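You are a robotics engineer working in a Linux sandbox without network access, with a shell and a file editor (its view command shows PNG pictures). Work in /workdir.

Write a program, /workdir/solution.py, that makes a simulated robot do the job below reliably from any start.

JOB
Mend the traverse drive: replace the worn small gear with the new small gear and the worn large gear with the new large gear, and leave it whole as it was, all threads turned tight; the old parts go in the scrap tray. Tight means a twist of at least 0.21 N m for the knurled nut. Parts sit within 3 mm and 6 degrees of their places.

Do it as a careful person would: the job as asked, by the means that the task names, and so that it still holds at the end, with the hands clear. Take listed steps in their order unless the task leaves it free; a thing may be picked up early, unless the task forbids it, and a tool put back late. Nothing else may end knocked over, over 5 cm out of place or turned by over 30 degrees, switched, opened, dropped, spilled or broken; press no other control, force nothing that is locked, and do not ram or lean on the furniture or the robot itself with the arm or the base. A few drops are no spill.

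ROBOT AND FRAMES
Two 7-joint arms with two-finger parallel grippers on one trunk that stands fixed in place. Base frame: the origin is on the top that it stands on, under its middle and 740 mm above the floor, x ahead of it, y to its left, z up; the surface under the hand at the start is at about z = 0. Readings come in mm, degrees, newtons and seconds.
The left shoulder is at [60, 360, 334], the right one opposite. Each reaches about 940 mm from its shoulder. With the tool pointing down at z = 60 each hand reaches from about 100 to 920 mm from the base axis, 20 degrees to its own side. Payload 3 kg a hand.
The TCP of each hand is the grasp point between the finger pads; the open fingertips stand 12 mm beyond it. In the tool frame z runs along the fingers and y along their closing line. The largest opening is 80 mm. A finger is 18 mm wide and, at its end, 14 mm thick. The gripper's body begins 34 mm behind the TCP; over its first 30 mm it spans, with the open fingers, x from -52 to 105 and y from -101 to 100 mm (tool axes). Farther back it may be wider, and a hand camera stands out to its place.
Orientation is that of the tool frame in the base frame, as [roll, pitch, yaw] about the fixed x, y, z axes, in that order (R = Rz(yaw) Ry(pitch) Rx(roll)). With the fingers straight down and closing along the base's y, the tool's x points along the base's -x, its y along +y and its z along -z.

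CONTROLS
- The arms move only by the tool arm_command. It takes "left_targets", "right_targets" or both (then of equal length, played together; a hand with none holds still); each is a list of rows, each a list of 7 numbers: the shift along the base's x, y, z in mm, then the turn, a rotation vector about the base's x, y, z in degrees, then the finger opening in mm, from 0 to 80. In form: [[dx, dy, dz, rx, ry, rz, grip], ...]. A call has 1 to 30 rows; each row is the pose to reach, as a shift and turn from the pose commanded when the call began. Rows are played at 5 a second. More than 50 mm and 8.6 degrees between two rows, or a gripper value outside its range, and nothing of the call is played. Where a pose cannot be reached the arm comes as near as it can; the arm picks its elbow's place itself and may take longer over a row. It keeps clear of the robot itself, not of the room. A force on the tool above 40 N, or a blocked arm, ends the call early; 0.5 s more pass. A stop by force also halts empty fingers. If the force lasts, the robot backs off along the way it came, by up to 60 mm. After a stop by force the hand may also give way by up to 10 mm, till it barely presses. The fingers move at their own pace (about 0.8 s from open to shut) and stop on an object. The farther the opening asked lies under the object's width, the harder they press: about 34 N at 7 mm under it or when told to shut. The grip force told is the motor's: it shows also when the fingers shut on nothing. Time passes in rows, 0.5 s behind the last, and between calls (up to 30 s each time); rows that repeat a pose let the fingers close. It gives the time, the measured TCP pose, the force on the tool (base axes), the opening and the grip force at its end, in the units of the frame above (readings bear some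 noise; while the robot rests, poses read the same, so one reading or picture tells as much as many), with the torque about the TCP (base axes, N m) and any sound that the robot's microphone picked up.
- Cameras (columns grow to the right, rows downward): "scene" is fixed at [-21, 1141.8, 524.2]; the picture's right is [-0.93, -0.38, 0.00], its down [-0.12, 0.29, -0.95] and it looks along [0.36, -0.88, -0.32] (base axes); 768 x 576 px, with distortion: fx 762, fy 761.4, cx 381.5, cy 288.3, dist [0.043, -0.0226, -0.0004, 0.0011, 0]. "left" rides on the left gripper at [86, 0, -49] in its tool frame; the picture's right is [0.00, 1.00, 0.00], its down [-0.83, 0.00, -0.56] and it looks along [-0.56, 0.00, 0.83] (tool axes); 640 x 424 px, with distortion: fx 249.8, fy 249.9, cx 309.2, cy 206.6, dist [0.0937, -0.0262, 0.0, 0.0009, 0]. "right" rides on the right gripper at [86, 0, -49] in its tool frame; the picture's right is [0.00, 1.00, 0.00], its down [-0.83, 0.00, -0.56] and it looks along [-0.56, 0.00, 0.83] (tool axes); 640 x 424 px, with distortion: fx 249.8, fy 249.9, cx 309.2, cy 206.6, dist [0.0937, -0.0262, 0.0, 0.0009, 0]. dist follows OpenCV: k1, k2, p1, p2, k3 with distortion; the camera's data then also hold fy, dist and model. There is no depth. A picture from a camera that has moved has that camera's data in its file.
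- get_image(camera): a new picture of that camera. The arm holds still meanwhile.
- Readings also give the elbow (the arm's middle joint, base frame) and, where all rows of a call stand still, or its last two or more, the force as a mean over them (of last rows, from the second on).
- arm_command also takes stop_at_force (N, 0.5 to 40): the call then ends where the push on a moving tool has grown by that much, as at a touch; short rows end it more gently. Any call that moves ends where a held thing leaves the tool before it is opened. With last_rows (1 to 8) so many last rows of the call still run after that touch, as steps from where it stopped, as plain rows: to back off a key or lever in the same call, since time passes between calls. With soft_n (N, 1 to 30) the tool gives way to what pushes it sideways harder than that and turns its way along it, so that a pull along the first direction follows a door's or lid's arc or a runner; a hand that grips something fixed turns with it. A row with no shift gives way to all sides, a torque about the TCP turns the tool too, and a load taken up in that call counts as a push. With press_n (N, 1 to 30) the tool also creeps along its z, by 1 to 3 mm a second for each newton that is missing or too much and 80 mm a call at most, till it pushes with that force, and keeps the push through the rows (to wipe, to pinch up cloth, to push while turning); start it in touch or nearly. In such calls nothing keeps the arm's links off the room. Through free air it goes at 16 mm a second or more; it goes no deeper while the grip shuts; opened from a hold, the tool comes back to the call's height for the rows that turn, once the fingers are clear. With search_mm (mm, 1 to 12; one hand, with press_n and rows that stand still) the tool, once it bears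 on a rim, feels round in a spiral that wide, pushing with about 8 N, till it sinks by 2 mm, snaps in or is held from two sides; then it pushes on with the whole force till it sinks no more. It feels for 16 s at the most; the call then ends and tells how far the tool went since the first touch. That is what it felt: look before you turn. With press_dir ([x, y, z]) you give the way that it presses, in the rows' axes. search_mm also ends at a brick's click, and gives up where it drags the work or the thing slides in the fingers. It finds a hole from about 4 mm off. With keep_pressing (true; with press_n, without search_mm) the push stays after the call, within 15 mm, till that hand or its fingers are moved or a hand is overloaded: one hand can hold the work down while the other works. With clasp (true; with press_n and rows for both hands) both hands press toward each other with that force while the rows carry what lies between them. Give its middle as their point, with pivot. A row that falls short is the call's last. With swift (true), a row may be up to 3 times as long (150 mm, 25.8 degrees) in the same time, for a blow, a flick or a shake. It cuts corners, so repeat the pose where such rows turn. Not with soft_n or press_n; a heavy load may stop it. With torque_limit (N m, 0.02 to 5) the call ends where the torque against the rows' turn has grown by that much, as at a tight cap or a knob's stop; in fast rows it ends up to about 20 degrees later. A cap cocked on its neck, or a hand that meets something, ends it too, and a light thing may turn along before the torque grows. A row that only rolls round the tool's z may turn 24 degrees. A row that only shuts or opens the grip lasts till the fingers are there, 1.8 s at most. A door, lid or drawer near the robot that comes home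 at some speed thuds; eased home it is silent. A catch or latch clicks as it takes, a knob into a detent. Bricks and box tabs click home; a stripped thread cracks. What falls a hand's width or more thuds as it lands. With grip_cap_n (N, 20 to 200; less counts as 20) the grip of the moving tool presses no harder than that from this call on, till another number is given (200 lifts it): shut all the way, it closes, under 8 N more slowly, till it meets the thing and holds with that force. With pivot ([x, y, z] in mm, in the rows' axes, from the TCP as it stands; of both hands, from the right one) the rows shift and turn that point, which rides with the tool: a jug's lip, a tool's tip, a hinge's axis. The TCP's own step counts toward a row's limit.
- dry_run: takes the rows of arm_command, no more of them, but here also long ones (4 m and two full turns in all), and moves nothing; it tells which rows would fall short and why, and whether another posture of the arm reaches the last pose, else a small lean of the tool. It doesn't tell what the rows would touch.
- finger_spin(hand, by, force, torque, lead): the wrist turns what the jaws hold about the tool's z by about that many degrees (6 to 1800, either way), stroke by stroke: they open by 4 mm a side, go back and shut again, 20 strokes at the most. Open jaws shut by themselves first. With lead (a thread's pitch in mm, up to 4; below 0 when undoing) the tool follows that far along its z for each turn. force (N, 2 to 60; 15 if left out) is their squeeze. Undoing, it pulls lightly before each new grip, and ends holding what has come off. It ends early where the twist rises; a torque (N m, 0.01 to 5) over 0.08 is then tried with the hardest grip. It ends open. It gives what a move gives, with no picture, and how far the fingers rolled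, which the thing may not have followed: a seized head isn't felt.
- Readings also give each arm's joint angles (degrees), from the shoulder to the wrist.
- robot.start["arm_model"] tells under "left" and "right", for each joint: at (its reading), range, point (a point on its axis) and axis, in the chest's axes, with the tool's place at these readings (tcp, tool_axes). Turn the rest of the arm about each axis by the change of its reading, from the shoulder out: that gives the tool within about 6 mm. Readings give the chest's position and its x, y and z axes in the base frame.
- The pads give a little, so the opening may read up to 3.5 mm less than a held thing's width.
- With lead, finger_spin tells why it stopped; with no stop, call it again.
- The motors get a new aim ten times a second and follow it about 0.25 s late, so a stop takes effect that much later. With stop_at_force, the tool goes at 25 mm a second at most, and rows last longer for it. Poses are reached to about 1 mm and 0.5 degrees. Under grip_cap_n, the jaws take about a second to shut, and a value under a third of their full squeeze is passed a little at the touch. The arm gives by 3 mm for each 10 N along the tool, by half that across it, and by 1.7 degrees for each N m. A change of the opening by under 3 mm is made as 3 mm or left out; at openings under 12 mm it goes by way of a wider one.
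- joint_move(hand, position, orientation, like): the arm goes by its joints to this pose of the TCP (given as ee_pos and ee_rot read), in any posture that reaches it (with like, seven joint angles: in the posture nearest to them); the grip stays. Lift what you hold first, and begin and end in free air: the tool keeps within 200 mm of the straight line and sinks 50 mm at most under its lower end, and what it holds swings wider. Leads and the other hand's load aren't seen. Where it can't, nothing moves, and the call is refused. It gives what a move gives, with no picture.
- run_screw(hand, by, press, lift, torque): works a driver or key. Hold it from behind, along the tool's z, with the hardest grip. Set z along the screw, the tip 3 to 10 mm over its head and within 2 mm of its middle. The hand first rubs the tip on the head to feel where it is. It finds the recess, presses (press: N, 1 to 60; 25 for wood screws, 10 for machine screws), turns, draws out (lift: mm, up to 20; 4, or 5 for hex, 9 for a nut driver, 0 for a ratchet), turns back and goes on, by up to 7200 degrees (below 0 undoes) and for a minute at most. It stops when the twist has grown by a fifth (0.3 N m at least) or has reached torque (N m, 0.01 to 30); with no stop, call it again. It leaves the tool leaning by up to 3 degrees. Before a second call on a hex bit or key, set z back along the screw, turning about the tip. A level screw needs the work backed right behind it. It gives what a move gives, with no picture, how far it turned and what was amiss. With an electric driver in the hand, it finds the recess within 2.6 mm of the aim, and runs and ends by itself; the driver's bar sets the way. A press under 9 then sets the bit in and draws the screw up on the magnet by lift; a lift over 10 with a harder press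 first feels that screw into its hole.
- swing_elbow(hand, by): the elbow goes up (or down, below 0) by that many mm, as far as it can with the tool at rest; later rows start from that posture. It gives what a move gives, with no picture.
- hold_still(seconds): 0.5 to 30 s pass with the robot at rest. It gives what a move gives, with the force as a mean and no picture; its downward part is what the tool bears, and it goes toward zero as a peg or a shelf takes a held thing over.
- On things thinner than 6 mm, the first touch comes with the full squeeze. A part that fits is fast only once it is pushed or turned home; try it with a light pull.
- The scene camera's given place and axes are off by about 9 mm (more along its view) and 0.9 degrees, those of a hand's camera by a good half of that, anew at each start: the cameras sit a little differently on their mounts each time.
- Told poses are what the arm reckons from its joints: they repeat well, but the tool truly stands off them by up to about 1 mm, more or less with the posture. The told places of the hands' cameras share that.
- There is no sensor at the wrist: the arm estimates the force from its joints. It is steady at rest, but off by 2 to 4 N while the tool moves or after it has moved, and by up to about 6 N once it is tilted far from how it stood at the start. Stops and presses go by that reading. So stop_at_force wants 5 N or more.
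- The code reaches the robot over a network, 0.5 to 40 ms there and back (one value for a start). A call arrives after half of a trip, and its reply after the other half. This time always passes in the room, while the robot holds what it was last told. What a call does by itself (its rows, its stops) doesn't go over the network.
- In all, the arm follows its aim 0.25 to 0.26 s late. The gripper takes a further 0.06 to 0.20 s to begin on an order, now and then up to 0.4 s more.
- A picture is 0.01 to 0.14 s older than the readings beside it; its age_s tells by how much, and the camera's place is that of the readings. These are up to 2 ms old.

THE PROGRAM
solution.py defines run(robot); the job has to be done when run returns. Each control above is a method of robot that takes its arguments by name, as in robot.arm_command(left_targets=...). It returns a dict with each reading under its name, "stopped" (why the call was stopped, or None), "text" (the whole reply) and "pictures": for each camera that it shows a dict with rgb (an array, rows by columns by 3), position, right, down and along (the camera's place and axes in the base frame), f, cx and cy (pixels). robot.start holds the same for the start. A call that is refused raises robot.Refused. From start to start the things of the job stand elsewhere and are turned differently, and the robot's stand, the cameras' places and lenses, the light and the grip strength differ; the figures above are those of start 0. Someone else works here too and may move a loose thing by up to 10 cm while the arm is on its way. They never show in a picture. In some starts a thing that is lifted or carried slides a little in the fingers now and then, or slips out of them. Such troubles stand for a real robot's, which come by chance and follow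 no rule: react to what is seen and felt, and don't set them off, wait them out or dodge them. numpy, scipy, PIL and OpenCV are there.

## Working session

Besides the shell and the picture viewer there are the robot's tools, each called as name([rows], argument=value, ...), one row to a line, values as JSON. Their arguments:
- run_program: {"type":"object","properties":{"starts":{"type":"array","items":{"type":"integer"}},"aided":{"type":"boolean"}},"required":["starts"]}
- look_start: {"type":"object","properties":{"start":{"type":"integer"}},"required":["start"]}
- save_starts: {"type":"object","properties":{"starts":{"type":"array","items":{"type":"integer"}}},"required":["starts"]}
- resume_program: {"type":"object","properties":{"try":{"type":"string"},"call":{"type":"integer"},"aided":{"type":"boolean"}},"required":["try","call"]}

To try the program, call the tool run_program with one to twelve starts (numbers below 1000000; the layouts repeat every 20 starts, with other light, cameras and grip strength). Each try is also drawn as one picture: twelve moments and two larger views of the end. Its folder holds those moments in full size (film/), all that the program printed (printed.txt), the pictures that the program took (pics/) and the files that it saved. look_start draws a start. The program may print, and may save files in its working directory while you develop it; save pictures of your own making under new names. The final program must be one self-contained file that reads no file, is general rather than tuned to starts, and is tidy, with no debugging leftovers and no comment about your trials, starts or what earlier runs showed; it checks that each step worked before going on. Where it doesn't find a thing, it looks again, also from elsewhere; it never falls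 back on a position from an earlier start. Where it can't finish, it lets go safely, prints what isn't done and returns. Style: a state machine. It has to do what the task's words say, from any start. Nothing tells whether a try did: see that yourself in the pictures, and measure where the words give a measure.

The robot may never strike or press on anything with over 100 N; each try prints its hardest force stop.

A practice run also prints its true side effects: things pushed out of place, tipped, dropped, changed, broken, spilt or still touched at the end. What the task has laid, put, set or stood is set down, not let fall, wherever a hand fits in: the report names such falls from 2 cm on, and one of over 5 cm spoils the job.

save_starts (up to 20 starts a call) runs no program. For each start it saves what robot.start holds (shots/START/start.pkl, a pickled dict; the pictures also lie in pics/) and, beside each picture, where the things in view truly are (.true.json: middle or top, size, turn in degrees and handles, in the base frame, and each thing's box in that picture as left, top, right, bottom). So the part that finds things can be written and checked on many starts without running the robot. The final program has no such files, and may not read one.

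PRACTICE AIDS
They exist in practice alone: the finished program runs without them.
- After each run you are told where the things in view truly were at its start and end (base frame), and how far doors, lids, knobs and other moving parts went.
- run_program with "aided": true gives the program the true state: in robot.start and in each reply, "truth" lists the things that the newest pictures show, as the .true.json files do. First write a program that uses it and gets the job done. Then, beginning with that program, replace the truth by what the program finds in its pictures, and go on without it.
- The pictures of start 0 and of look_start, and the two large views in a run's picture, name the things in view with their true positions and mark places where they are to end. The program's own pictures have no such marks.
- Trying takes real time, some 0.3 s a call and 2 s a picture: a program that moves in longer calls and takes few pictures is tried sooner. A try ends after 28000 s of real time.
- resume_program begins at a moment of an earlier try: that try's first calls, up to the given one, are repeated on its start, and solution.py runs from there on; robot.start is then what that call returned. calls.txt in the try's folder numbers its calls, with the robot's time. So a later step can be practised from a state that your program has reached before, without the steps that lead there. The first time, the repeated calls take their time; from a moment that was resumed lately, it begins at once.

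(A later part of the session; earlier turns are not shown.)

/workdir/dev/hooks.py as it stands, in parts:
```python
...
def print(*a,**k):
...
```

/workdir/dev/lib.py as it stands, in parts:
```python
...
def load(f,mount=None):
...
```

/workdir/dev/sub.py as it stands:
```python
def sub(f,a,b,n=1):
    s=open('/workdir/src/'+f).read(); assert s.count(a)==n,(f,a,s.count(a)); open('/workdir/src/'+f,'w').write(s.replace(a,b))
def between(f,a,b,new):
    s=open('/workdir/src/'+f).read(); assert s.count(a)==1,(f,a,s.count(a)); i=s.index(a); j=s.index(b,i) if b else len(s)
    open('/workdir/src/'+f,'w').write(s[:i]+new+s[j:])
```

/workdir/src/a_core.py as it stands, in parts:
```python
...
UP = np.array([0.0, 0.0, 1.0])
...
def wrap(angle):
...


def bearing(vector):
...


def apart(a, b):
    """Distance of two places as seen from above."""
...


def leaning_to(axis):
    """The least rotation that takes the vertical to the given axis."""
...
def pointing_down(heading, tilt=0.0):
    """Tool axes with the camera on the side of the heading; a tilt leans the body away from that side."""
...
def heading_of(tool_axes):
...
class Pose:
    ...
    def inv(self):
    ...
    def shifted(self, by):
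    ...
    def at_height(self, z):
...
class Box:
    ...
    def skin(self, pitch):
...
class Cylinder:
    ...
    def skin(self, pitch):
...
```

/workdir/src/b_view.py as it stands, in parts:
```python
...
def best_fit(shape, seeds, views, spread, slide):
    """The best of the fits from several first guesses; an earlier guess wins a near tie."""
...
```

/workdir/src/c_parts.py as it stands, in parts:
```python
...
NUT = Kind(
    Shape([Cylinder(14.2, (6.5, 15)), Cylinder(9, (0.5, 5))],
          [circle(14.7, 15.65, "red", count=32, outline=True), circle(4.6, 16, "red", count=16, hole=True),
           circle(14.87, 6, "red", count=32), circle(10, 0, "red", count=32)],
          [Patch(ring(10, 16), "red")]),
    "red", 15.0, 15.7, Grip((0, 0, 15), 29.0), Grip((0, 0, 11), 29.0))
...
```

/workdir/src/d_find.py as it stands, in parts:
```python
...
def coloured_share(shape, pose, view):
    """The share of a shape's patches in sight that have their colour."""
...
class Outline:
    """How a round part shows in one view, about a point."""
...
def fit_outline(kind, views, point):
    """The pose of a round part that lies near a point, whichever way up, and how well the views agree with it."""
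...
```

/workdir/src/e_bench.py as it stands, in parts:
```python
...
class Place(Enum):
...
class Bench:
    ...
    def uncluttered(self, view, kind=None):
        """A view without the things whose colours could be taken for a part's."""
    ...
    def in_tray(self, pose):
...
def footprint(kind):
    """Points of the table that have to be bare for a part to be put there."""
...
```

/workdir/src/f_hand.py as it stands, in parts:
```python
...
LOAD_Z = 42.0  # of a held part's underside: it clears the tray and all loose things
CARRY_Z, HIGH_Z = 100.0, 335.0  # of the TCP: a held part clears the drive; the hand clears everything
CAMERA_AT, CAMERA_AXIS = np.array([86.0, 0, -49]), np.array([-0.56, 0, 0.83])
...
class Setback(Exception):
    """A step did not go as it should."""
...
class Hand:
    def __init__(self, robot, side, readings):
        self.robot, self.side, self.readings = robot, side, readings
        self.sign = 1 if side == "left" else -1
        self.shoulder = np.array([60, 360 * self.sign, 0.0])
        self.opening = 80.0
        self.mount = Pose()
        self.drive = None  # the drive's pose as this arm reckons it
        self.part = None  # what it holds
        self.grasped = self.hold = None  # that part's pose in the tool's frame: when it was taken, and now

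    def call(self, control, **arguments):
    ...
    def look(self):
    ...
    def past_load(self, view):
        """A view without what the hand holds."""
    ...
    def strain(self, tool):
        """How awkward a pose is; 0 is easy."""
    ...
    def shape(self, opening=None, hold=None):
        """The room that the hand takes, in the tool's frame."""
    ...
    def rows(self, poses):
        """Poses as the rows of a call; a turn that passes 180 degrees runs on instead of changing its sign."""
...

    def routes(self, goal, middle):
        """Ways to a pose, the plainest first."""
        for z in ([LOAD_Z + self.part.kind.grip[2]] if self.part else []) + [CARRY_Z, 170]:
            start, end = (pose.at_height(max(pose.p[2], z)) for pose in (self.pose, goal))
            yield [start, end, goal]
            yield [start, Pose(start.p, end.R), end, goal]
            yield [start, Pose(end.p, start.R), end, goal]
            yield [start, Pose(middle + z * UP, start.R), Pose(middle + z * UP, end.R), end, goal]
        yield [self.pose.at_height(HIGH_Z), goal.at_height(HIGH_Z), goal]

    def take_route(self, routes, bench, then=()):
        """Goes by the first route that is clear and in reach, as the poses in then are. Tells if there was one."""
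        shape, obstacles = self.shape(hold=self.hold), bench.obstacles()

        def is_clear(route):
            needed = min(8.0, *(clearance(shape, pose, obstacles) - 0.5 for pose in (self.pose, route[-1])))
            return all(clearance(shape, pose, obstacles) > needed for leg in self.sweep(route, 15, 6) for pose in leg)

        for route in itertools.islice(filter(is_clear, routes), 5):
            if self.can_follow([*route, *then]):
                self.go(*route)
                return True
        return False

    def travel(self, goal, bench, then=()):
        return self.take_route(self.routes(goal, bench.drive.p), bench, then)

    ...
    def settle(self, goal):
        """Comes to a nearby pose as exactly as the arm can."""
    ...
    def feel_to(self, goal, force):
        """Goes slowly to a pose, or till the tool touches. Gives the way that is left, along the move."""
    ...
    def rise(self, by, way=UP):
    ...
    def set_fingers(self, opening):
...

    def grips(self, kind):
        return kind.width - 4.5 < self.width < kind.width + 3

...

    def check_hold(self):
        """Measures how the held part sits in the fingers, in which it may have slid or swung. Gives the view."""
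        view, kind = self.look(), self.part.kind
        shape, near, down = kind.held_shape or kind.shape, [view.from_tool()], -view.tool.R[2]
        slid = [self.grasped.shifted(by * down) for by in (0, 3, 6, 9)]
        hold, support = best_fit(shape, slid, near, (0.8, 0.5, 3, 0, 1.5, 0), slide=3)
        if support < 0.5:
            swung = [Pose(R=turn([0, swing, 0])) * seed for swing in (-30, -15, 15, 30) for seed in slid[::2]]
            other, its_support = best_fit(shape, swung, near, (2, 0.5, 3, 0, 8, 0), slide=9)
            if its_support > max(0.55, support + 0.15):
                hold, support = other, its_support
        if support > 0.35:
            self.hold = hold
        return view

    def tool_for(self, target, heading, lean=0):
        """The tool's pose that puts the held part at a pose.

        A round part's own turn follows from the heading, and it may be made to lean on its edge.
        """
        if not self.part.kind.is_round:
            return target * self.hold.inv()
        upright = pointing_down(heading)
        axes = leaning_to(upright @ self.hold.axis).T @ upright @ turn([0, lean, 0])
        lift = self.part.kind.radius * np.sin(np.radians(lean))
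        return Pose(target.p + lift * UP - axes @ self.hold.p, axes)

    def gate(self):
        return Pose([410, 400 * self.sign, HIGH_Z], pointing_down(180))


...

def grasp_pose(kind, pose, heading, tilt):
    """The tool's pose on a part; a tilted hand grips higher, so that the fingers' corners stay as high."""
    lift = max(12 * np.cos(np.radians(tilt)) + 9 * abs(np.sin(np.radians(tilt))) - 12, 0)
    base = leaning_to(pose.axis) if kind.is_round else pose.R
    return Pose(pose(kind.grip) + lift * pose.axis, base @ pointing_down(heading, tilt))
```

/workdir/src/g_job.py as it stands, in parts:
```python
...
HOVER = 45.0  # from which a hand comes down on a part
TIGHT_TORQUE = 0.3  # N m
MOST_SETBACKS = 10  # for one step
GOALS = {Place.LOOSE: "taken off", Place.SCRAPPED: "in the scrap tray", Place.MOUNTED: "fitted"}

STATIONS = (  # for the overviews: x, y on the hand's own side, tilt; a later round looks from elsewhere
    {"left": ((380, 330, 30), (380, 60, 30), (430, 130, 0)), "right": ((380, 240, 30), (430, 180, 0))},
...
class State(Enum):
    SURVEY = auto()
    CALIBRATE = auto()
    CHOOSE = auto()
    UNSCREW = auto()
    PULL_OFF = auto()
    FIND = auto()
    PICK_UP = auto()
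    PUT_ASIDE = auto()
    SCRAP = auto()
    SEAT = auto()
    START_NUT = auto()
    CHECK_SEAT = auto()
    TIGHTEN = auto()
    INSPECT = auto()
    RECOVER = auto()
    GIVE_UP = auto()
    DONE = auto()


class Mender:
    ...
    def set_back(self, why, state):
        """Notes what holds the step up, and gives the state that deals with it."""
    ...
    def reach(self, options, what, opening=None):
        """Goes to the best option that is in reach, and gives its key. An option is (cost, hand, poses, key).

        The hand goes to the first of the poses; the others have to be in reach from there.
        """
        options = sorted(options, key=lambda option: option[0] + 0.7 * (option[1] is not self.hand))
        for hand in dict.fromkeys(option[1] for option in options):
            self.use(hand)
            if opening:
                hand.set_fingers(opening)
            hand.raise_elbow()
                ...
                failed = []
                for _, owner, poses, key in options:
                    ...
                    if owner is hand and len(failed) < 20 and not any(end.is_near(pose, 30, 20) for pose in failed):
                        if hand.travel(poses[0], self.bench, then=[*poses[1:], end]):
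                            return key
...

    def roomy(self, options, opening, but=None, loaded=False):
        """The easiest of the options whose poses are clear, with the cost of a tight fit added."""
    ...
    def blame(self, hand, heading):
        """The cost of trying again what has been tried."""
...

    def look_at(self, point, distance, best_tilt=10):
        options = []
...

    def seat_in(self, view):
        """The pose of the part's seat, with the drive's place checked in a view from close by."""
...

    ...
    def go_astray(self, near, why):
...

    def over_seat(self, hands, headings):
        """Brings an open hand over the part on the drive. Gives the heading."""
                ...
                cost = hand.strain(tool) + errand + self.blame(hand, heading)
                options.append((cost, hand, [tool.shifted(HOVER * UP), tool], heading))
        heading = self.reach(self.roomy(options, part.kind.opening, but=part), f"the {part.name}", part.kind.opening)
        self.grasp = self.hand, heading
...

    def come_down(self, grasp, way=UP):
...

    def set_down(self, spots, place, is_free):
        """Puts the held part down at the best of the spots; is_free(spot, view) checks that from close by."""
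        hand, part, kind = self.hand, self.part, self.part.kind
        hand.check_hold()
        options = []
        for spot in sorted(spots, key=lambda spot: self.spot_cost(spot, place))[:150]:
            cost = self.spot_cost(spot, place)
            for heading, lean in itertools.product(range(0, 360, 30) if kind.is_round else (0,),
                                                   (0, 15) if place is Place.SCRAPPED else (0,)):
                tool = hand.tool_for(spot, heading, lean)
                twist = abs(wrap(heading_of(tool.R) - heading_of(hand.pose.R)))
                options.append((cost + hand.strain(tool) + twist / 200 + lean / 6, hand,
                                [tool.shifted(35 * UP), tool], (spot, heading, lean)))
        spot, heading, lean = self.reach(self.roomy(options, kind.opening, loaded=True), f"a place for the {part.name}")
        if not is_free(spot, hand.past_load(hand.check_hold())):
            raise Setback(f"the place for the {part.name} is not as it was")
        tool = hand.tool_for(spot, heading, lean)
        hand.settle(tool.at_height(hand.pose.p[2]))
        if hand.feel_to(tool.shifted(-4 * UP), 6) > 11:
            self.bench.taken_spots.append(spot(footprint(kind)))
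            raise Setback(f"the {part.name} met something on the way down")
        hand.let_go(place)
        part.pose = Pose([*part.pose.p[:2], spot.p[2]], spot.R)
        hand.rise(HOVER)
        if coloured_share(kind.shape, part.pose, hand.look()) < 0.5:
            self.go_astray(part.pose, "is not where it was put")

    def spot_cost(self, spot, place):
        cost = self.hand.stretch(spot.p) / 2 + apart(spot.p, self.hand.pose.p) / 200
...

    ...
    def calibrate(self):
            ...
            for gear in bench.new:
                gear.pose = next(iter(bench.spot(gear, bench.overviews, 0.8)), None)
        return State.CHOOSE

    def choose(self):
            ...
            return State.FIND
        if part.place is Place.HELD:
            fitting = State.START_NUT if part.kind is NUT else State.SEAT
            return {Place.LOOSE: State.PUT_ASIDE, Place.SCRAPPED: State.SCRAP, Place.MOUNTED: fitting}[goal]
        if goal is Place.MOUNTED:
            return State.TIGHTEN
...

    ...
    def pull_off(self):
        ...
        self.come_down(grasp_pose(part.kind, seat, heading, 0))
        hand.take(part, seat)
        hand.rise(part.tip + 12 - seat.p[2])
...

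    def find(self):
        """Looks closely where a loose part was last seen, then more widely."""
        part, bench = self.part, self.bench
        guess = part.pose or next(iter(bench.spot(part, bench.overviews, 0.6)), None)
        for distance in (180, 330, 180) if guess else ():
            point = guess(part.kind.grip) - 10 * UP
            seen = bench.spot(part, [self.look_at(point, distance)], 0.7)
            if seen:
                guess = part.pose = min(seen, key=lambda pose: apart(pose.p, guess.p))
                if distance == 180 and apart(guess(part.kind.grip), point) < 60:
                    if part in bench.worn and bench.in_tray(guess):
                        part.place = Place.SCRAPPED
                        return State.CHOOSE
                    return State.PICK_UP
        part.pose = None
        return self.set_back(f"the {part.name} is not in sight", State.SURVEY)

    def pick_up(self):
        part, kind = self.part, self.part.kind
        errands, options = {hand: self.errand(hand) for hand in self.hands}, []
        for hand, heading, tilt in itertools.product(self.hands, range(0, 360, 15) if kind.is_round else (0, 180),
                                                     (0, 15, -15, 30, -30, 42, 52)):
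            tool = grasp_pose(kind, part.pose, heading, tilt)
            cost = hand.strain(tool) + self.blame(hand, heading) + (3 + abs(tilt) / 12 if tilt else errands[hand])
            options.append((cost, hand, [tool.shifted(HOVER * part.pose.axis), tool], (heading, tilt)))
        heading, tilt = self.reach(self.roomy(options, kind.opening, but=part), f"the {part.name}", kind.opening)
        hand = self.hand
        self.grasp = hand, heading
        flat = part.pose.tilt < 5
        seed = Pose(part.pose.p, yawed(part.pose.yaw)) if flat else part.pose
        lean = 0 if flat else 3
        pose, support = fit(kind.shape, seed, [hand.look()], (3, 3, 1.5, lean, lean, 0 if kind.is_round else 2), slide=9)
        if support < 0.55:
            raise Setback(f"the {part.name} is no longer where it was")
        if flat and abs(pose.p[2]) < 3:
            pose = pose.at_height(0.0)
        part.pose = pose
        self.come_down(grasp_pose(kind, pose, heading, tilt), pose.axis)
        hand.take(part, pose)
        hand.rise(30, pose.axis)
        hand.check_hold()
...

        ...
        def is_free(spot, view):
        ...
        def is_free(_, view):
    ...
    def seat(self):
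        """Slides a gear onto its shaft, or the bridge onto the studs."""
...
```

```bash
cd /workdir && grep -n "\.grip\b\|\.width\|\.opening\|\.grips(" src/[e-g]*.py | cut -c1-170; ls runs | tr '\n' ' ' | tail -c 900; echo; grep -h "bench" runs/022_*/log.txt | tail -2 | cut -c1-400; cat dev/held.py | head -30
```

```text
src/f_hand.py:22:        self.opening = 80.0
src/f_hand.py:47:        return View(picture, self.pose, self.width, self.mount)
src/f_hand.py:76:        others = [(finger_shape(self.width if opening is None else opening), Pose())]
src/f_hand.py:103:            rows.append([*(pose.p - now.p), *rotvec, self.opening])
src/f_hand.py:112:        for z in ([LOAD_Z + self.part.kind.grip[2]] if self.part else []) + [CARRY_Z, 170]:
src/f_hand.py:158:            if self.part and not self.grips(self.part.kind):
src/f_hand.py:212:        self.opening = float(np.clip(opening, 0, 80))
src/f_hand.py:213:        if abs(self.opening - self.width) > 1.5:
src/f_hand.py:217:        return kind.width - 4.5 < self.width < kind.width + 3
src/f_hand.py:221:        self.set_fingers(part.kind.width - 7)
src/f_hand.py:223:        if not self.grips(part.kind):
src/f_hand.py:226:        self.grasped = self.hold = hold.shifted([0, -hold(part.kind.grip)[1], 0])
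src/f_hand.py:234:        self.set_fingers(part.kind.opening)
src/f_hand.py:279:    return Pose(pose(kind.grip) + lift * pose.axis, base @ pointing_down(heading, tilt))
src/g_job.py:170:        heading = self.reach(self.roomy(options, part.kind.opening, but=part), f"the {part.name}", part.kind.opening)
src/g_job.py:201:        hand.opening = min(hand.width, 80.0)
src/g_job.py:217:        spot, heading, lean = self.reach(self.roomy(options, kind.opening, loaded=True), f"a place for the {part.name}")
src/g_job.py:246:        heading = self.reach(self.roomy(options, part.kind.opening), f"the seat of the {part.name}")
src/g_job.py:268:                hand.opening = 80.0
src/g_job.py:328:                self.hand.take(self.part, Pose(self.hand.pose(NUT.grip)))
src/g_job.py:348:            point = guess(part.kind.grip) - 10 * UP
src/g_job.py:352:                if distance == 180 and apart(guess(part.kind.grip), point) < 60:
src/g_job.py:368:        heading, tilt = self.reach(self.roomy(options, kind.opening, but=part), f"the {part.name}", kind.opening)
src/g_job.py:453:            height = self.height_over(seat, self.look_at(seat(part.kind.grip), 150), (0, 4, 8, 12))
src/g_job.py:495:            if hand.part and not hand.grips(hand.part.kind):
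src/g_job.py:498:            if not hand.part and hand.width < NUT.width + 3:
src/g_job.py:499:                hand.set_fingers(hand.width + 16)
rt1 003_start0 004_start0 005_start0 006_start0 007_start0 008_start0 009_start0 010_start0 011_start0 012_start0 013_start20 013_start21 013_start22 013_start23 013_start24 013_start25 013_start26 013_start27 013_start28 013_start29 013_start30 013_start31 014_start0 015_start40 015_start42 015_start44 016_start41 016_start43 016_start46 016_start47 016_start48 016_start49 016_start50 016_start51 016_start52 016_start55 016_start56 016_start58 017_start0 017_start1 017_start10 017_start11 017_start2 017_start3 017_start4 017_start5 017_start6 017_start7 017_start8 017_start9 018_start45 018_start53 018_start54 018_start57 018_start59 018_start63 018_start66 018_start68 018_start69 018_start70 018_start71 018_start75 019_start2 020_start2 021_start0 022_start0 022_start11 022_start12 022_start14 022_start15 022_start16 022_start17 022_start18 022_start19 022_start4 022_start7 022_start9 
[52 c33]   bench (320.3,70.4,0.0 h0.1 t0.0) (365.0,-273.5,0.0 h-0.1 t0.0) (266.1,320.6,0.0 h5.6 t0.0) (525.2,62.0,0.0 h12.3 t0.0) None None [([0.0, 0.0, 0.0], None), ([1.4, 7.0, 4.5], '(320.3,70.4,0.0 h0.1 t0.0)')]
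[80 c51]   bench (319.9,69.0,0.0 h-0.3 t0.0) (370.9,-271.0,0.0 h0.1 t0.0) (261.1,319.3,0.0 h5.6 t0.0) (519.7,60.4,0.0 h12.3 t0.0) (194.2,379.4,7.6 h0.0 t0.6) (402.5,184.1,11.6 h0.0 t0.4) [([-3.6, -2.7, -2.3], '(319.9,69.0,0.0 h-0.3 t0.0)'), ([1.4, 7.0, 4.5], '(320.3,70.4,0.0 h0.1 t0.0)')]
# held.py RUN : true place of the held part in the tool frame, per view
exec(open('/workdir/dev/lib.py').read())
N={'new small gear':'small gear','new large gear':'large gear','bridge':'shaft bridge'}
for d in sys.argv[1:]:
    last=None;out=''
    for f in sorted(glob.glob(f'/workdir/runs/{d}/v*.pkl')):
        r=pickle.load(open(f,'rb'))
        if not r['part']: last=None; continue
        n='knurled nut' if r['part'].startswith('nut') else N.get(r['part'],r['part']); T=tool_pose(r,r['hand'])
        c=[t for t in r['truth'] or [] if t['name']==n and 'centre' in t]
        if not c: continue
        t=min(c,key=lambda t:np.linalg.norm(T.p-t['centre'])); q=T.inv()(t['centre'])
        if last!=r['part']: out+=f"\n{d[-3:]} {f[-7:-4]} {r['part'][:12]}:"
        last=r['part']; out+=f" ({q[0]:.0f},{q[1]:.0f},{q[2]:.0f} t{t['tilt']})"
    print(out)
```

```bash
cd /workdir && python - <<'E'
import re,glob
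for f in sorted(glob.glob('runs/018_*/log.txt')):
    st='';out=[]
    for l in open(f):
        if 'STATE' in l: st=l.split('STATE')[1].strip()
        m=re.search(r'arm_co (\w) (\d+) .*?\(([-\d.]+),([-\d.]+),([-\d.]+) h.* w ([\d.]+)',l)
        if m and float(m[6])<31 and int(m[2])>=28: out.append(f"{st[:22]}:{m[2]}r z{float(m[5]):.0f}")
    print(f[5:16],out)
E
sed -n 60,100p runs/018_start45/log.txt | cut -c1-200
```

```text
018_start45 ['PUT_ASIDE nut at the f:30r z61', 'PUT_ASIDE nut at the p:30r z63', 'PUT_ASIDE bridge:30r z63', 'SEAT new small gear:29r z86', 'SEAT bridge:30r z97', 'START_NUT nut at the p:30r z92']
018_start53 ['PUT_ASIDE nut at the f:30r z66', 'SEAT new small gear:30r z86', 'START_NUT nut at the f:30r z56']
018_start54 ['PUT_ASIDE nut at the f:30r z64', 'START_NUT nut at the p:28r z91']
018_start57 []
018_start59 ['PUT_ASIDE nut at the f:30r z62', 'START_NUT nut at the f:28r z90']
018_start63 ['PUT_ASIDE nut at the f:30r z63', 'PUT_ASIDE nut at the p:30r z335', 'PUT_ASIDE bridge:30r z64', 'PUT_ASIDE new small ge:30r z60']
018_start66 ['PUT_ASIDE nut at the f:30r z63']
018_start68 ['PUT_ASIDE bridge:30r z213', 'SCRAP worn large gear:30r z69']
018_start69 ['PUT_ASIDE nut at the f:30r z65', 'PUT_ASIDE nut at the p:30r z60']
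018_start70 ['PUT_ASIDE nut at the f:30r z66']
018_start71 ['START_NUT nut at the f:29r z92']
018_start75 ['PUT_ASIDE nut at the f:30r z64']
[74 c50]   sight v5 []
[74 c50]   sight v1 [('(272.0,287.6,15.4 h-0.0 t1.4)', 0.98), ('(252.8,175.6,3.7 h0.3 t21.2)', 0.67), ('(213.9,-55.7,10.1 h-2.2 t28.6)', 0.37)]
[74 c50]   sight v1 [('(263.2,179.5,10.3 h-0.0 t1.9)', 0.94), ('(256.2,286.1,9.3 h-0.8 t38.1)', 0.76), ('(208.9,-51.2,11.9 h-2.1 t28.0)', 0.46)]
[74 c50]   sight v2 [('(273.5,281.7,19.9 h-0.0 t0.5)', 0.98), ('(252.9,173.9,8.7 h2.2 t24.0)', 0.57), ('(230.7,65.4,52.5 h0.0 t5.1)', 0.39)]
[74 c50]   sight v2 [('(263.6,170.6,10.6 h-0.0 t0.8)', 0.97), ('(263.2,289.7,10.0 h1.2 t20.9)', 0.66), ('(223.6,65.2,7.8 h2.3 t42.1)', 0.48)]
[74 c50]   sight v3 []
[74 c50]   sight v3 []
[74 c50]   sight v4 [('(256.1,181.7,-4.8 h-0.0 t5.4)', 0.7), ('(218.3,65.9,31.4 h0.1 t5.2)', 0.38), ('(211.5,-15.5,9.8 h3.9 t30.9)', 0.31)]
[74 c50]   sight v4 [('(262.3,157.6,16.5 h0.0 t0.7)', 0.95), ('(220.3,47.3,51.8 h0.4 t13.9)', 0.42), ('(223.1,-41.5,50.5 h0.1 t9.6)', 0.29)]
[74 c50]   sight v5 []
[74 c50]   sight v5 []
[74 c50]   bench (219.8,19.5,0.0 h-0.1 t0.0) (270.2,-319.8,0.0 h0.1 t0.0) (252.2,333.5,0.0 h167.8 t0.0) (411.0,21.2,0.0 h8.3 t0.0) (263.6,170.6,10.6 h-0.0 t0.8) (273.5,281.7,19.9 h-0.0 t0.5) [([1.1, 1
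[74 c50] STATE UNSCREW nut at the far end
[83 c51]    arm_co l 1  (207.9,21.8,147.4 h-9.8 t10.2) F [0.5, -1.1, 0.3] w 45.0 q [24, -14, 48, 165, 4, 19, -121]
[84 c53]    arm_co l 4  (219.2,-74.7,110.5 h-24.8 t0.4) F [-1.5, -0.1, 1.1] w 45.0 q [18, 16, 48, 143, -25, 28, -116]
[84 c54]   view 14
[84 c54]   fit v14 27 (219.8,19.5,0.0 h-0.1 t0.0) -> (220.0,19.7,0.0 h-0.1 t0.0) d [0.21, 0.21, 0.0] r [0.0, 0.0, 0.1] s 0.68
[84 c54]   best v14 (219.9,-74.3,51.0 h-0.1 t0.0) d [0.02, -0.1, 0.08] r [0.0, 0.0, 0.0] s 0.84
[85 c55]    arm_co l 2  (220.6,-74.1,110.5 h-24.8 t0.4) F [-0.9, 0.3, 1.2] w 45.0 q [18, 16, 47, 143, -26, 27, -115]
[86 c56]    arm_co l 2  (219.5,-74.3,110.5 h-24.8 t0.3) F [-1.1, 0.3, 0.9] w 45.0 q [17, 16, 48, 143, -26, 27, -116]
[87 c57]    arm_co l 2  (220.5,-74.3,110.7 h-24.8 t0.3) F [-1.2, 0.2, 0.4] w 45.0 q [17, 16, 48, 143, -25, 28, -116]
[91 c58]    arm_co l 18 {'stop_at_force': 8} (219.4,-73.8,66.5 h-24.8 t0.3) F [-0.1, -0.4, 0.0] w 45.0 q [25, 23, 38, 141, -38, 23, -107]
[161 c59]    finger l 0 {'by': -1800, 'force': 30, 'torque': 1.0, 'lead': -1.25} (219.6,-75.0,70.0 h245.5 t0.1) F [-0.3, 0.5, -0.2] w 45.2 q [98, 19, -24, 143, 22, 21, 119] fingers rolled: -990.0 stro
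[167 c61]    arm_co l 30  (219.6,-74.6,108.0 h41.0 t0.2) F [-0.2, -1.2, -0.1] w 45.2 q [75, 10, -5, 144, 1, 24, -70]
[170 c62]    arm_co l 10  (219.3,-74.7,111.4 h-24.8 t0.2) F [-0.3, -0.8, 0.7] w 45.2 q [67, 10, 1, 144, 0, 25, -134]
[170 c63]   view 15
[170 c63]   fit v15 23 (219.8,19.5,0.0 h-0.1 t0.0) -> (219.8,19.9,0.0 h-0.0 t0.0) d [0.09, 0.38, 0.0] r [0.0, 0.0, 0.1] s 0.66
[170 c63]   best v15 (219.8,-74.1,51.0 h-0.0 t0.0) d [-0.07, -0.17, 3.51] r [0.0, 0.0, 0.0] s 0.85
[171 c64]    arm_co l 2  (220.3,-73.7,111.3 h-24.7 t0.2) F [-0.5, -0.9, 0.6] w 45.2 q [67, 10, 1, 144, 0, 25, -134]
[172 c65]    arm_co l 2  (219.3,-74.6,111.5 h-24.7 t0.4) F [0.2, -0.4, 0.6] w 45.2 q [68, 10, 1, 144, -1, 25, -133]
[173 c66]    arm_co l 2  (220.4,-73.7,111.5 h-25.2 t0.1) F [0.3, 0.1, 0.7] w 45.2 q [67, 10, 2, 144, 0, 25, -135]
[177 c67]    arm_co l 17 {'stop_at_force': 8} (219.7,-73.9,68.9 h-24.7 t0.1) F [0.8, -0.7, 0.5] w 45.2 q [69, 17, 0, 143, 0, 19, -135]
[246 c68]    finger l 0 {'by': -1800, 'force': 30, 'torque': 1.0, 'lead': -1.25} (220.2,-73.7,72.7 h245.8 t0.4) F [-0.9, -0.6, 0.6] w 45.4 q [99, 18, -26, 143, 22, 21, 119] fingers rolled: -990.0 stro
[253 c70]    arm_co l 30  (219.8,-74.3,108.8 h41.1 t0.2) F [-0.4, 1.0, -0.5] w 45.4 q [79, 10, -8, 144, 3, 24, -71]
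[256 c71]    arm_co l 10  (219.4,-75.0,111.0 h-25.0 t0.2) F [1.5, -0.7, 0.2] w 45.4 q [71, 10, -1, 144, 0, 25, -135]
[256 c72]   view 16
[256 c72]   fit v16 23 (219.8,19.5,0.0 h-0.1 t0.0) -> (219.9,19.8,0.0 h-0.1 t0.0) d [0.18, 0.29, 0.0] r [0.0, 0.0, 0.1] s 0.68
[256 c72]   best v16 (219.8,-74.2,51.0 h-0.1 t0.0) d [-0.07, -0.16, 6.96] r [0.0, 0.0, 0.0] s 0.84
[257 c73]    arm_co l 2  (220.3,-73.8,111.0 h-24.8 t0.2) F [1.7, -1.0, 0.1] w 45.4 q [71, 10, -1, 144, 0, 25, -135]
[258 c74]    arm_co l 2  (219.3,-73.7,110.9 h-24.8 t0.3) F [1.9, -1.2, 0.3] w 45.4 q [71, 10, -1, 145, 0, 24, -135]
[258 c75]    arm_co l 2  (220.4,-74.9,111.0 h-24.9 t0.2) F [1.6, -1.0, 0.4] w 45.4 q [71, 10, -1, 144, 0, 25, -135]
```

```bash
cd /workdir && cat > /tmp/e1.py <<'E'
exec(open('/workdir/dev/sub.py').read())
F='/workdir/src/f_hand.py'
sub(F,'''        self.part = None  # what it holds
''','''        self.part = self.grip = None  # what it holds, and how
''')
between(F,'    def routes(self, goal, middle):','    def take_route(','''    def routes(self, goal, middle, low):
        """Ways to a pose, the plainest first; with low, only those that keep a load near the table."""
        heights = [LOAD_Z + self.grip.at[2], CARRY_Z] if self.part else [CARRY_Z]
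        for z in heights if low and self.part else [*heights, 170, HIGH_Z]:
            start, end = (pose.at_height(max(pose.p[2], z)) for pose in (self.pose, goal))
            yield [start, end, goal]
            if z < HIGH_Z:
                yield [start, Pose(start.p, end.R), end, goal]
                yield [start, Pose(end.p, start.R), end, goal]
                yield [start, Pose(middle + z * UP, start.R), Pose(middle + z * UP, end.R), end, goal]

''')
sub(F,'''    def travel(self, goal, bench, then=()):
        return self.take_route(self.routes(goal, bench.drive.p), bench, then)''','''    def travel(self, goal, bench, then=(), low=False):
        return self.take_route(self.routes(goal, bench.drive.p, low), bench, then)''')
sub(F,'if self.part and not self.grips(self.part.kind):','if self.part and not self.grips(self.grip):')
between(F,'    def grips(self, kind):','    def check_hold(self):','''    def grips(self, grip):
        return grip.width - 4.5 < self.width < grip.width + 3

    def take(self, part, pose, grip):
        """Shuts the fingers on a part that lies at a pose."""
        self.set_fingers(grip.width - 7)
        self.call("arm_command", **self.rows([self.pose] * 2))
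        if not self.grips(grip):
            raise Setback(f"the fingers missed the {part.name}")
        hold = self.pose.inv() * pose
        self.grasped = self.hold = hold.shifted([0, -hold(grip.at)[1], 0])
        self.part, self.grip, part.place = part, grip, Place.HELD

    def let_go(self, place):
        """Opens the fingers on the held part, which is then in that place."""
        self.part.place, self.part.pose, opening = place, self.pose * self.hold, self.grip.opening
        self.part = self.grip = self.grasped = self.hold = None
        self.set_fingers(opening)
        self.call("arm_command", **self.rows([self.pose]))

    @property
    def holds_rim(self):
        return self.grip is self.part.kind.rim

''')
sub(F,'''        view, kind = self.look(), self.part.kind
        shape, near''','''        view, kind = self.look(), self.part.kind
        if self.holds_rim:
            return view
        shape, near''')
between(F,'    def tool_for(self, target, heading, lean=0):','    def gate(self):','''    def tool_for(self, target, heading, tilt=None):
        """The tool's pose that puts the held part at a pose.

        A round part's own turn follows from the heading. Given a tilt of the tool, it comes to lean on its edge there.
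        """
        if not self.part.kind.is_round:
            return target * self.hold.inv()
        axes = pointing_down(heading, tilt or 0)
        if tilt is None:
            axes = leaning_to(axes @ self.hold.axis).T @ axes
            return Pose(target.p - axes @ self.hold.p, axes)
        points = self.hold(self.part.kind.shape.skin(10.0)) @ axes.T
        return Pose(target.p - [*points.mean(0)[:2], points[:, 2].min()], axes)

''')
s=open(F).read()
s=s[:s.index('def grasp_pose(')]+'''def finger_depth(tilt):
    """How far the fingers' corners reach below the TCP."""
    return 12 * np.cos(np.radians(tilt)) + 9 * abs(np.sin(np.radians(tilt)))


def grasp_pose(kind, pose, heading, tilt):
    """The tool's pose on a part; a tilted hand grips higher, so that the fingers' corners stay as high."""
    base = leaning_to(pose.axis) if kind.is_round else pose.R
    return Pose(pose(kind.grip.at) + max(finger_depth(tilt) - 12, 0) * pose.axis, base @ pointing_down(heading, tilt))


def rim_pose(kind, pose, heading, tilt):
    """The tool's pose on the rim of a part that has tipped over, with the fingers off what it lies on."""
    tool, ground = Pose(pose(kind.rim.at), pointing_down(heading, tilt)), pose(kind.shape.skin(10.0))[:, 2].min()
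    return tool.at_height(max(tool.p[2], max(ground, 0) + finger_depth(tilt) + 1.5))


'''
open(F,'w').write(s)

G='/workdir/src/g_job.py'
sub(G,'''MOST_SETBACKS = 10  # for one step
''','''MOST_SETBACKS = 10  # for one step
TIPPED = 35.0  # the lean from which a part has to be turned up
RIM_TILTS = range(-30, 56, 5)  # of a hand near the table
''')
sub(G,'''    PICK_UP = auto()
''','''    SIZE_UP = auto()
    TURN_UP = auto()
    PICK_UP = auto()
''')
sub(G,'if hand.travel(poses[0], self.bench, then=[*poses[1:], end]):','if hand.travel(poses[0], self.bench, then=[*poses[1:], end], low=spare > 0):')
between(G,'    def look_at(self, point','    def seat_in(','''    def look_at(self, point, distance, best_tilt=10, unlike=()):
        """Gives a clear view of a point, from another side than the views in unlike."""
        obstacles, options = cKDTree(self.bench.obstacles()), []
        for heading, tilt in itertools.product(range(0, 360, 30), (-10, 10, 30, 50)):
            axes = pointing_down(heading, tilt)
            tool, line = Pose(point - axes @ (CAMERA_AT + distance * CAMERA_AXIS), axes), axes @ CAMERA_AXIS
            blocked = obstacles.query(point - np.outer(np.arange(30, 130, 8), line))[0].min() < 8
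            alike = sum(max(line @ view.camera.axis - 0.75, 0) for view in unlike)
            cost = abs(tilt - best_tilt) / 40 + 1.5 * blocked + 12 * alike
            for hand in self.hands:
                twist = abs(wrap(heading - heading_of(hand.pose.R)))
                options.append((cost + hand.strain(tool) + twist / 300, hand, [tool], None))
        self.reach(self.roomy(options, 60), "a place to look from", opening=60)
        return self.hand.look()

''')
sub(G,'''        heading = self.reach(self.roomy(options, part.kind.opening, but=part), f"the {part.name}", part.kind.opening)
        self.grasp = self.hand, heading
        return heading
''','''        return self.over_part(options, part.kind.grip)[0]
''')
sub(G,'''                options.append((cost, hand, [tool.shifted(HOVER * UP), tool], heading))
        return self.over_part''','''                options.append((cost, hand, [tool.shifted(HOVER * UP), tool], (heading, 0)))
        return self.over_part''')
sub(G,'''    def over_seat(self, hands, headings):''','''    def over_part(self, options, grip):
        """Brings an open hand over the part, by the best of the options. Gives its key: heading and tilt."""
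        options = self.roomy(options, grip.opening, but=self.part)
        heading, tilt = self.reach(options, f"the {self.part.name}", grip.opening)
        self.grasp = self.hand, heading
        return heading, tilt

    def over_seat(self, hands, headings):''')
between(G,'    def set_down(self, spots','    def spot_cost(','''    def set_down(self, spots, place, is_free):
        """Puts the held part down at the best of the spots; is_free(spot, view) checks that from close by."""
        hand, part, kind, grip = self.hand, self.part, self.part.kind, self.hand.grip
        hand.check_hold()
        tilts = RIM_TILTS if hand.holds_rim else (None, 15) if place is Place.SCRAPPED else (None,)
        options = []
        for spot in sorted(spots, key=lambda spot: self.spot_cost(spot, place))[:150 // len(tilts) + 20]:
            cost = self.spot_cost(spot, place)
            for heading, tilt in itertools.product(range(0, 360, 30) if kind.is_round else (0,), tilts):
                tool = hand.tool_for(spot, heading, tilt)
                twist, lean = abs(wrap(heading_of(tool.R) - heading_of(hand.pose.R))), (tool * hand.hold).tilt
                options.append((cost + hand.strain(tool) + twist / 200 + lean / 6, hand,
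                                [tool.shifted(35 * UP), tool], (spot, heading, tilt)))
        spot, heading, tilt = self.reach(self.roomy(options, grip.opening, loaded=True), f"a place for the {part.name}")
        if not is_free(spot, hand.past_load(hand.check_hold())):
            raise Setback(f"the place for the {part.name} is not as it was")
        tool = hand.tool_for(spot, heading, tilt)
        hand.settle(tool.at_height(hand.pose.p[2]))
        if hand.feel_to(tool.shifted((0 if hand.holds_rim else -4) * UP), 6) > 11:
            self.bench.taken_spots.append(spot(footprint(kind)))
            raise Setback(f"the {part.name} met something on the way down")
        hand.let_go(Place.ASTRAY if hand.holds_rim else place)
        part.pose = Pose([*part.pose.p[:2], spot.p[2]], spot.R)
        hand.rise(HOVER)
        if part.place is place and coloured_share(kind.shape, part.pose, hand.look()) < 0.5:
            self.go_astray(part.pose, "is not where it was put")

''')
sub(G,'self.roomy(options, part.kind.opening), f"the seat of','self.roomy(options, hand.grip.opening), f"the seat of')
sub(G,'self.hand.take(self.part, Pose(self.hand.pose(NUT.grip)))','self.hand.take(self.part, Pose(self.hand.pose(NUT.grip.at)), NUT.grip)')
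sub(G,'hand.take(part, seat)','hand.take(part, seat, part.kind.grip)')
sub(G,'''        if part.place is Place.HELD:
            fitting''','''        if part.place is Place.HELD:
            if self.hand.holds_rim and goal is Place.MOUNTED:
                return State.PUT_ASIDE
            fitting''')
between(G,'    def find(self):','    def pick_up(self):','''    def find(self):
        """Looks for a loose part where it was last seen, or else where the overviews seem to show it."""
        part, bench = self.part, self.bench
        for guess in [part.pose] if part.pose else bench.spot(part, bench.overviews)[:3]:
            views = []
            for distance in (180, 330, 180):
                point = guess(part.kind.grip.at) - 10 * UP
                views.append(self.look_at(point, distance, unlike=views[:1] if part.pose is guess else ()))
                seen = bench.spot(part, views[-1:])
                if seen:
                    guess = part.pose = seen[0]
                    if part.may_be_tipped:
                        return State.SIZE_UP
                    if distance == 180 and apart(guess(part.kind.grip.at), point) < 60:
                        return State.PICK_UP
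        part.place, part.pose = Place.ASTRAY, None
        return self.set_back(f"the {part.name} is not in sight", State.SURVEY)

    def size_up(self):
        """Sees from three sides how a round part lies that has fallen."""
        part, bench, kind = self.part, self.bench, self.part.kind
        pose, views, score = part.pose, [], 0.0
        for _ in range(3):
            middle = pose(kind.rim.at)
            views.append(bench.uncluttered(self.look_at(middle, 160, unlike=views), kind))
            pose, score = fit_outline(kind, views, middle)
        if score < 0.75:
            bench.decoys.append(part.pose)
            part.pose = None
            return self.set_back(f"the {part.name} is not where it seemed to be", State.SURVEY)
        part.pose = pose
        if part in bench.worn and bench.in_tray(pose):
            part.place = Place.SCRAPPED
            return State.CHOOSE
        if pose.tilt > TIPPED:
            return State.TURN_UP
        part.pose, _ = best_fit(kind.shape, [Pose(pose.p), pose], views, (3, 3, 3, 6, 6, 0), slide=4.5)
        return State.PICK_UP

    def turn_up(self):
        """Takes a part that has tipped over by its rim, such that the hand can turn it as far upright as may be."""
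        part, kind, pose = self.part, self.part.kind, self.part.pose
        headings = range(0, 360, 30) if pose.tilt > 165 else (bearing(pose.axis), bearing(-pose.axis))
        options = []
        for hand, heading, tilt in itertools.product(self.hands, headings, RIM_TILTS):
            tool = rim_pose(kind, pose, heading, tilt)
            lean_left = min((Pose(R=pointing_down(heading, end)) * tool.inv() * pose).tilt for end in RIM_TILTS)
            cost = hand.strain(tool) + self.blame(hand, heading) + lean_left / 10 + abs(tilt) / 100
            options.append((cost, hand, [tool.shifted(HOVER * UP), tool], (heading, tilt)))
        heading, tilt = self.over_part(options, kind.rim)
        if Outline(self.hand.look(), kind, pose(kind.rim.at)).score(pose) < 0.45:
            raise Setback(f"the {part.name} is no longer where it was")
        self.come_down(rim_pose(kind, pose, heading, tilt))
        self.hand.take(part, pose, kind.rim)
        self.hand.rise(30)
        return self.set_back(f"the {part.name} has tipped over", State.CHOOSE)

''')
sub(G,'''        heading, tilt = self.reach(self.roomy(options, kind.opening, but=part), f"the {part.name}", kind.opening)
        hand = self.hand
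        self.grasp = hand, heading
        flat = part.pose.tilt < 5
''','''        heading, tilt = self.over_part(options, kind.grip)
        hand, flat = self.hand, part.pose.tilt < 5
''')
sub(G,'hand.take(part, pose)\n','hand.take(part, pose, kind.grip)\n')
sub(G,'self.look_at(seat(part.kind.grip), 150)','self.look_at(seat(part.kind.grip.at), 150)')
sub(G,'if hand.part and not hand.grips(hand.part.kind):','if hand.part and not hand.grips(hand.grip):')
sub(G,'''            if not hand.part and hand.width < NUT.width + 3:
                hand.set_fingers(hand.width + 16)''','''            if not hand.part and hand.opening < hand.width + 1 and hand.readings[hand.side + "_gripper_force"] > 5:
                hand.set_fingers(hand.width + 16)''')
sub(G,'gear.pose = next(iter(bench.spot(gear, bench.overviews, 0.8)), None)','gear.pose = next(iter(bench.spot(gear, bench.overviews, least=0.8)), None)')
E
python /tmp/e1.py; grep -h "gripper_force" -r runs/018_start45/printed.txt | head -3; python - <<'E'
import pickle,glob
for f in sorted(glob.glob('/workdir/runs/018_start45/v*.pkl'))[10:60]:
    r=pickle.load(open(f,'rb')); h=r['hand']; print(r['state'][:5],r[h+'_grip_width'],r[h+'_gripper_force'],end=' | ')
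E
```

```text
CALIB 80.0 0.0 | CALIB 80.0 0.1 | CALIB 80.0 0.0 | UNSCR 45.0 0.0 | UNSCR 45.2 0.0 | UNSCR 45.4 0.0 | PUT_A 28.1 42.1 | PUT_A 28.1 42.1 | PUT_A 45.0 0.0 | UNSCR 45.0 0.0 | UNSCR 44.4 0.1 | UNSCR 44.5 0.1 | PUT_A 28.7 42.4 | PUT_A 28.7 41.7 | PUT_A 44.7 0.0 | PULL_ 35.8 0.1 | PUT_A 19.7 43.3 | PUT_A 19.7 42.9 | PUT_A 35.8 0.0 | PULL_ 35.0 0.0 | SCRAP 18.5 42.7 | SCRAP 18.4 43.1 | SCRAP 35.3 0.1 | PULL_ 35.3 0.0 | SCRAP 18.5 42.9 | SCRAP 18.4 43.0 | SCRAP 35.4 0.1 | FIND 60.4 0.0 | PICK_ 35.8 0.1 | PICK_ 19.1 42.7 | SEAT 19.1 43.0 | CHECK 35.1 0.1 | FIND 60.1 0.2 | PICK_ 35.1 0.0 | PICK_ 18.0 43.4 | SEAT 18.0 42.5 | CHECK 35.0 0.0 | FIND 60.0 0.0 | PICK_ 36.0 0.0 | PICK_ 19.7 42.8 | SEAT 19.7 43.2 | CHECK 35.8 0.2 | FIND 59.7 0.1 | PICK_ 44.7 0.1 | PICK_ 28.6 42.5 | START 28.6 42.2 | START 28.5 42.1 | START 28.5 42.1 | TIGHT 44.5 0.1 | TIGHT 44.3 0.1 | Traceback (most recent call last):
  File "/tmp/e1.py", line 3, in <module>
    sub(F,'''        self.part = None  # what it holds
    ~~~^^^^^^^^^^^^^^^^^^^^^^^^^^^^^^^^^^^^^^^^^^^^^^^
    ''','''        self.part = self.grip = None  # what it holds, and how
    ^^^^^^^^^^^^^^^^^^^^^^^^^^^^^^^^^^^^^^^^^^^^^^^^^^^^^^^^^^^^^^^^^^^^^
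    ''')
    ^^^^
  File "<string>", line 2, in sub
FileNotFoundError: [Errno 2] No such file or directory: '/workdir/src//workdir/src/f_hand.py'
```

```bash
cd /workdir && cat dev/sub.py && sed -i "s#'/workdir/src/f_hand.py'#'f_hand.py'#; s#'/workdir/src/g_job.py'#'g_job.py'#; s#open(F)#open('/workdir/src/'+F)#; s#open(F,'w')#open('/workdir/src/'+F,'w')#" /tmp/e1.py && sed -i 's/if not hand.part and hand.opening < hand.width + 1 and hand.readings\[hand.side + "_gripper_force"\] > 5:/if not hand.part and hand.readings[hand.side + "_gripper_force"] > 5:/' /tmp/e1.py && python /tmp/e1.py && echo ok
```

```text
def sub(f,a,b,n=1):
    s=open('/workdir/src/'+f).read(); assert s.count(a)==n,(f,a,s.count(a)); open('/workdir/src/'+f,'w').write(s.replace(a,b))
def between(f,a,b,new):
    s=open('/workdir/src/'+f).read(); assert s.count(a)==1,(f,a,s.count(a)); i=s.index(a); j=s.index(b,i) if b else len(s)
    open('/workdir/src/'+f,'w').write(s[:i]+new+s[j:])
ok
```

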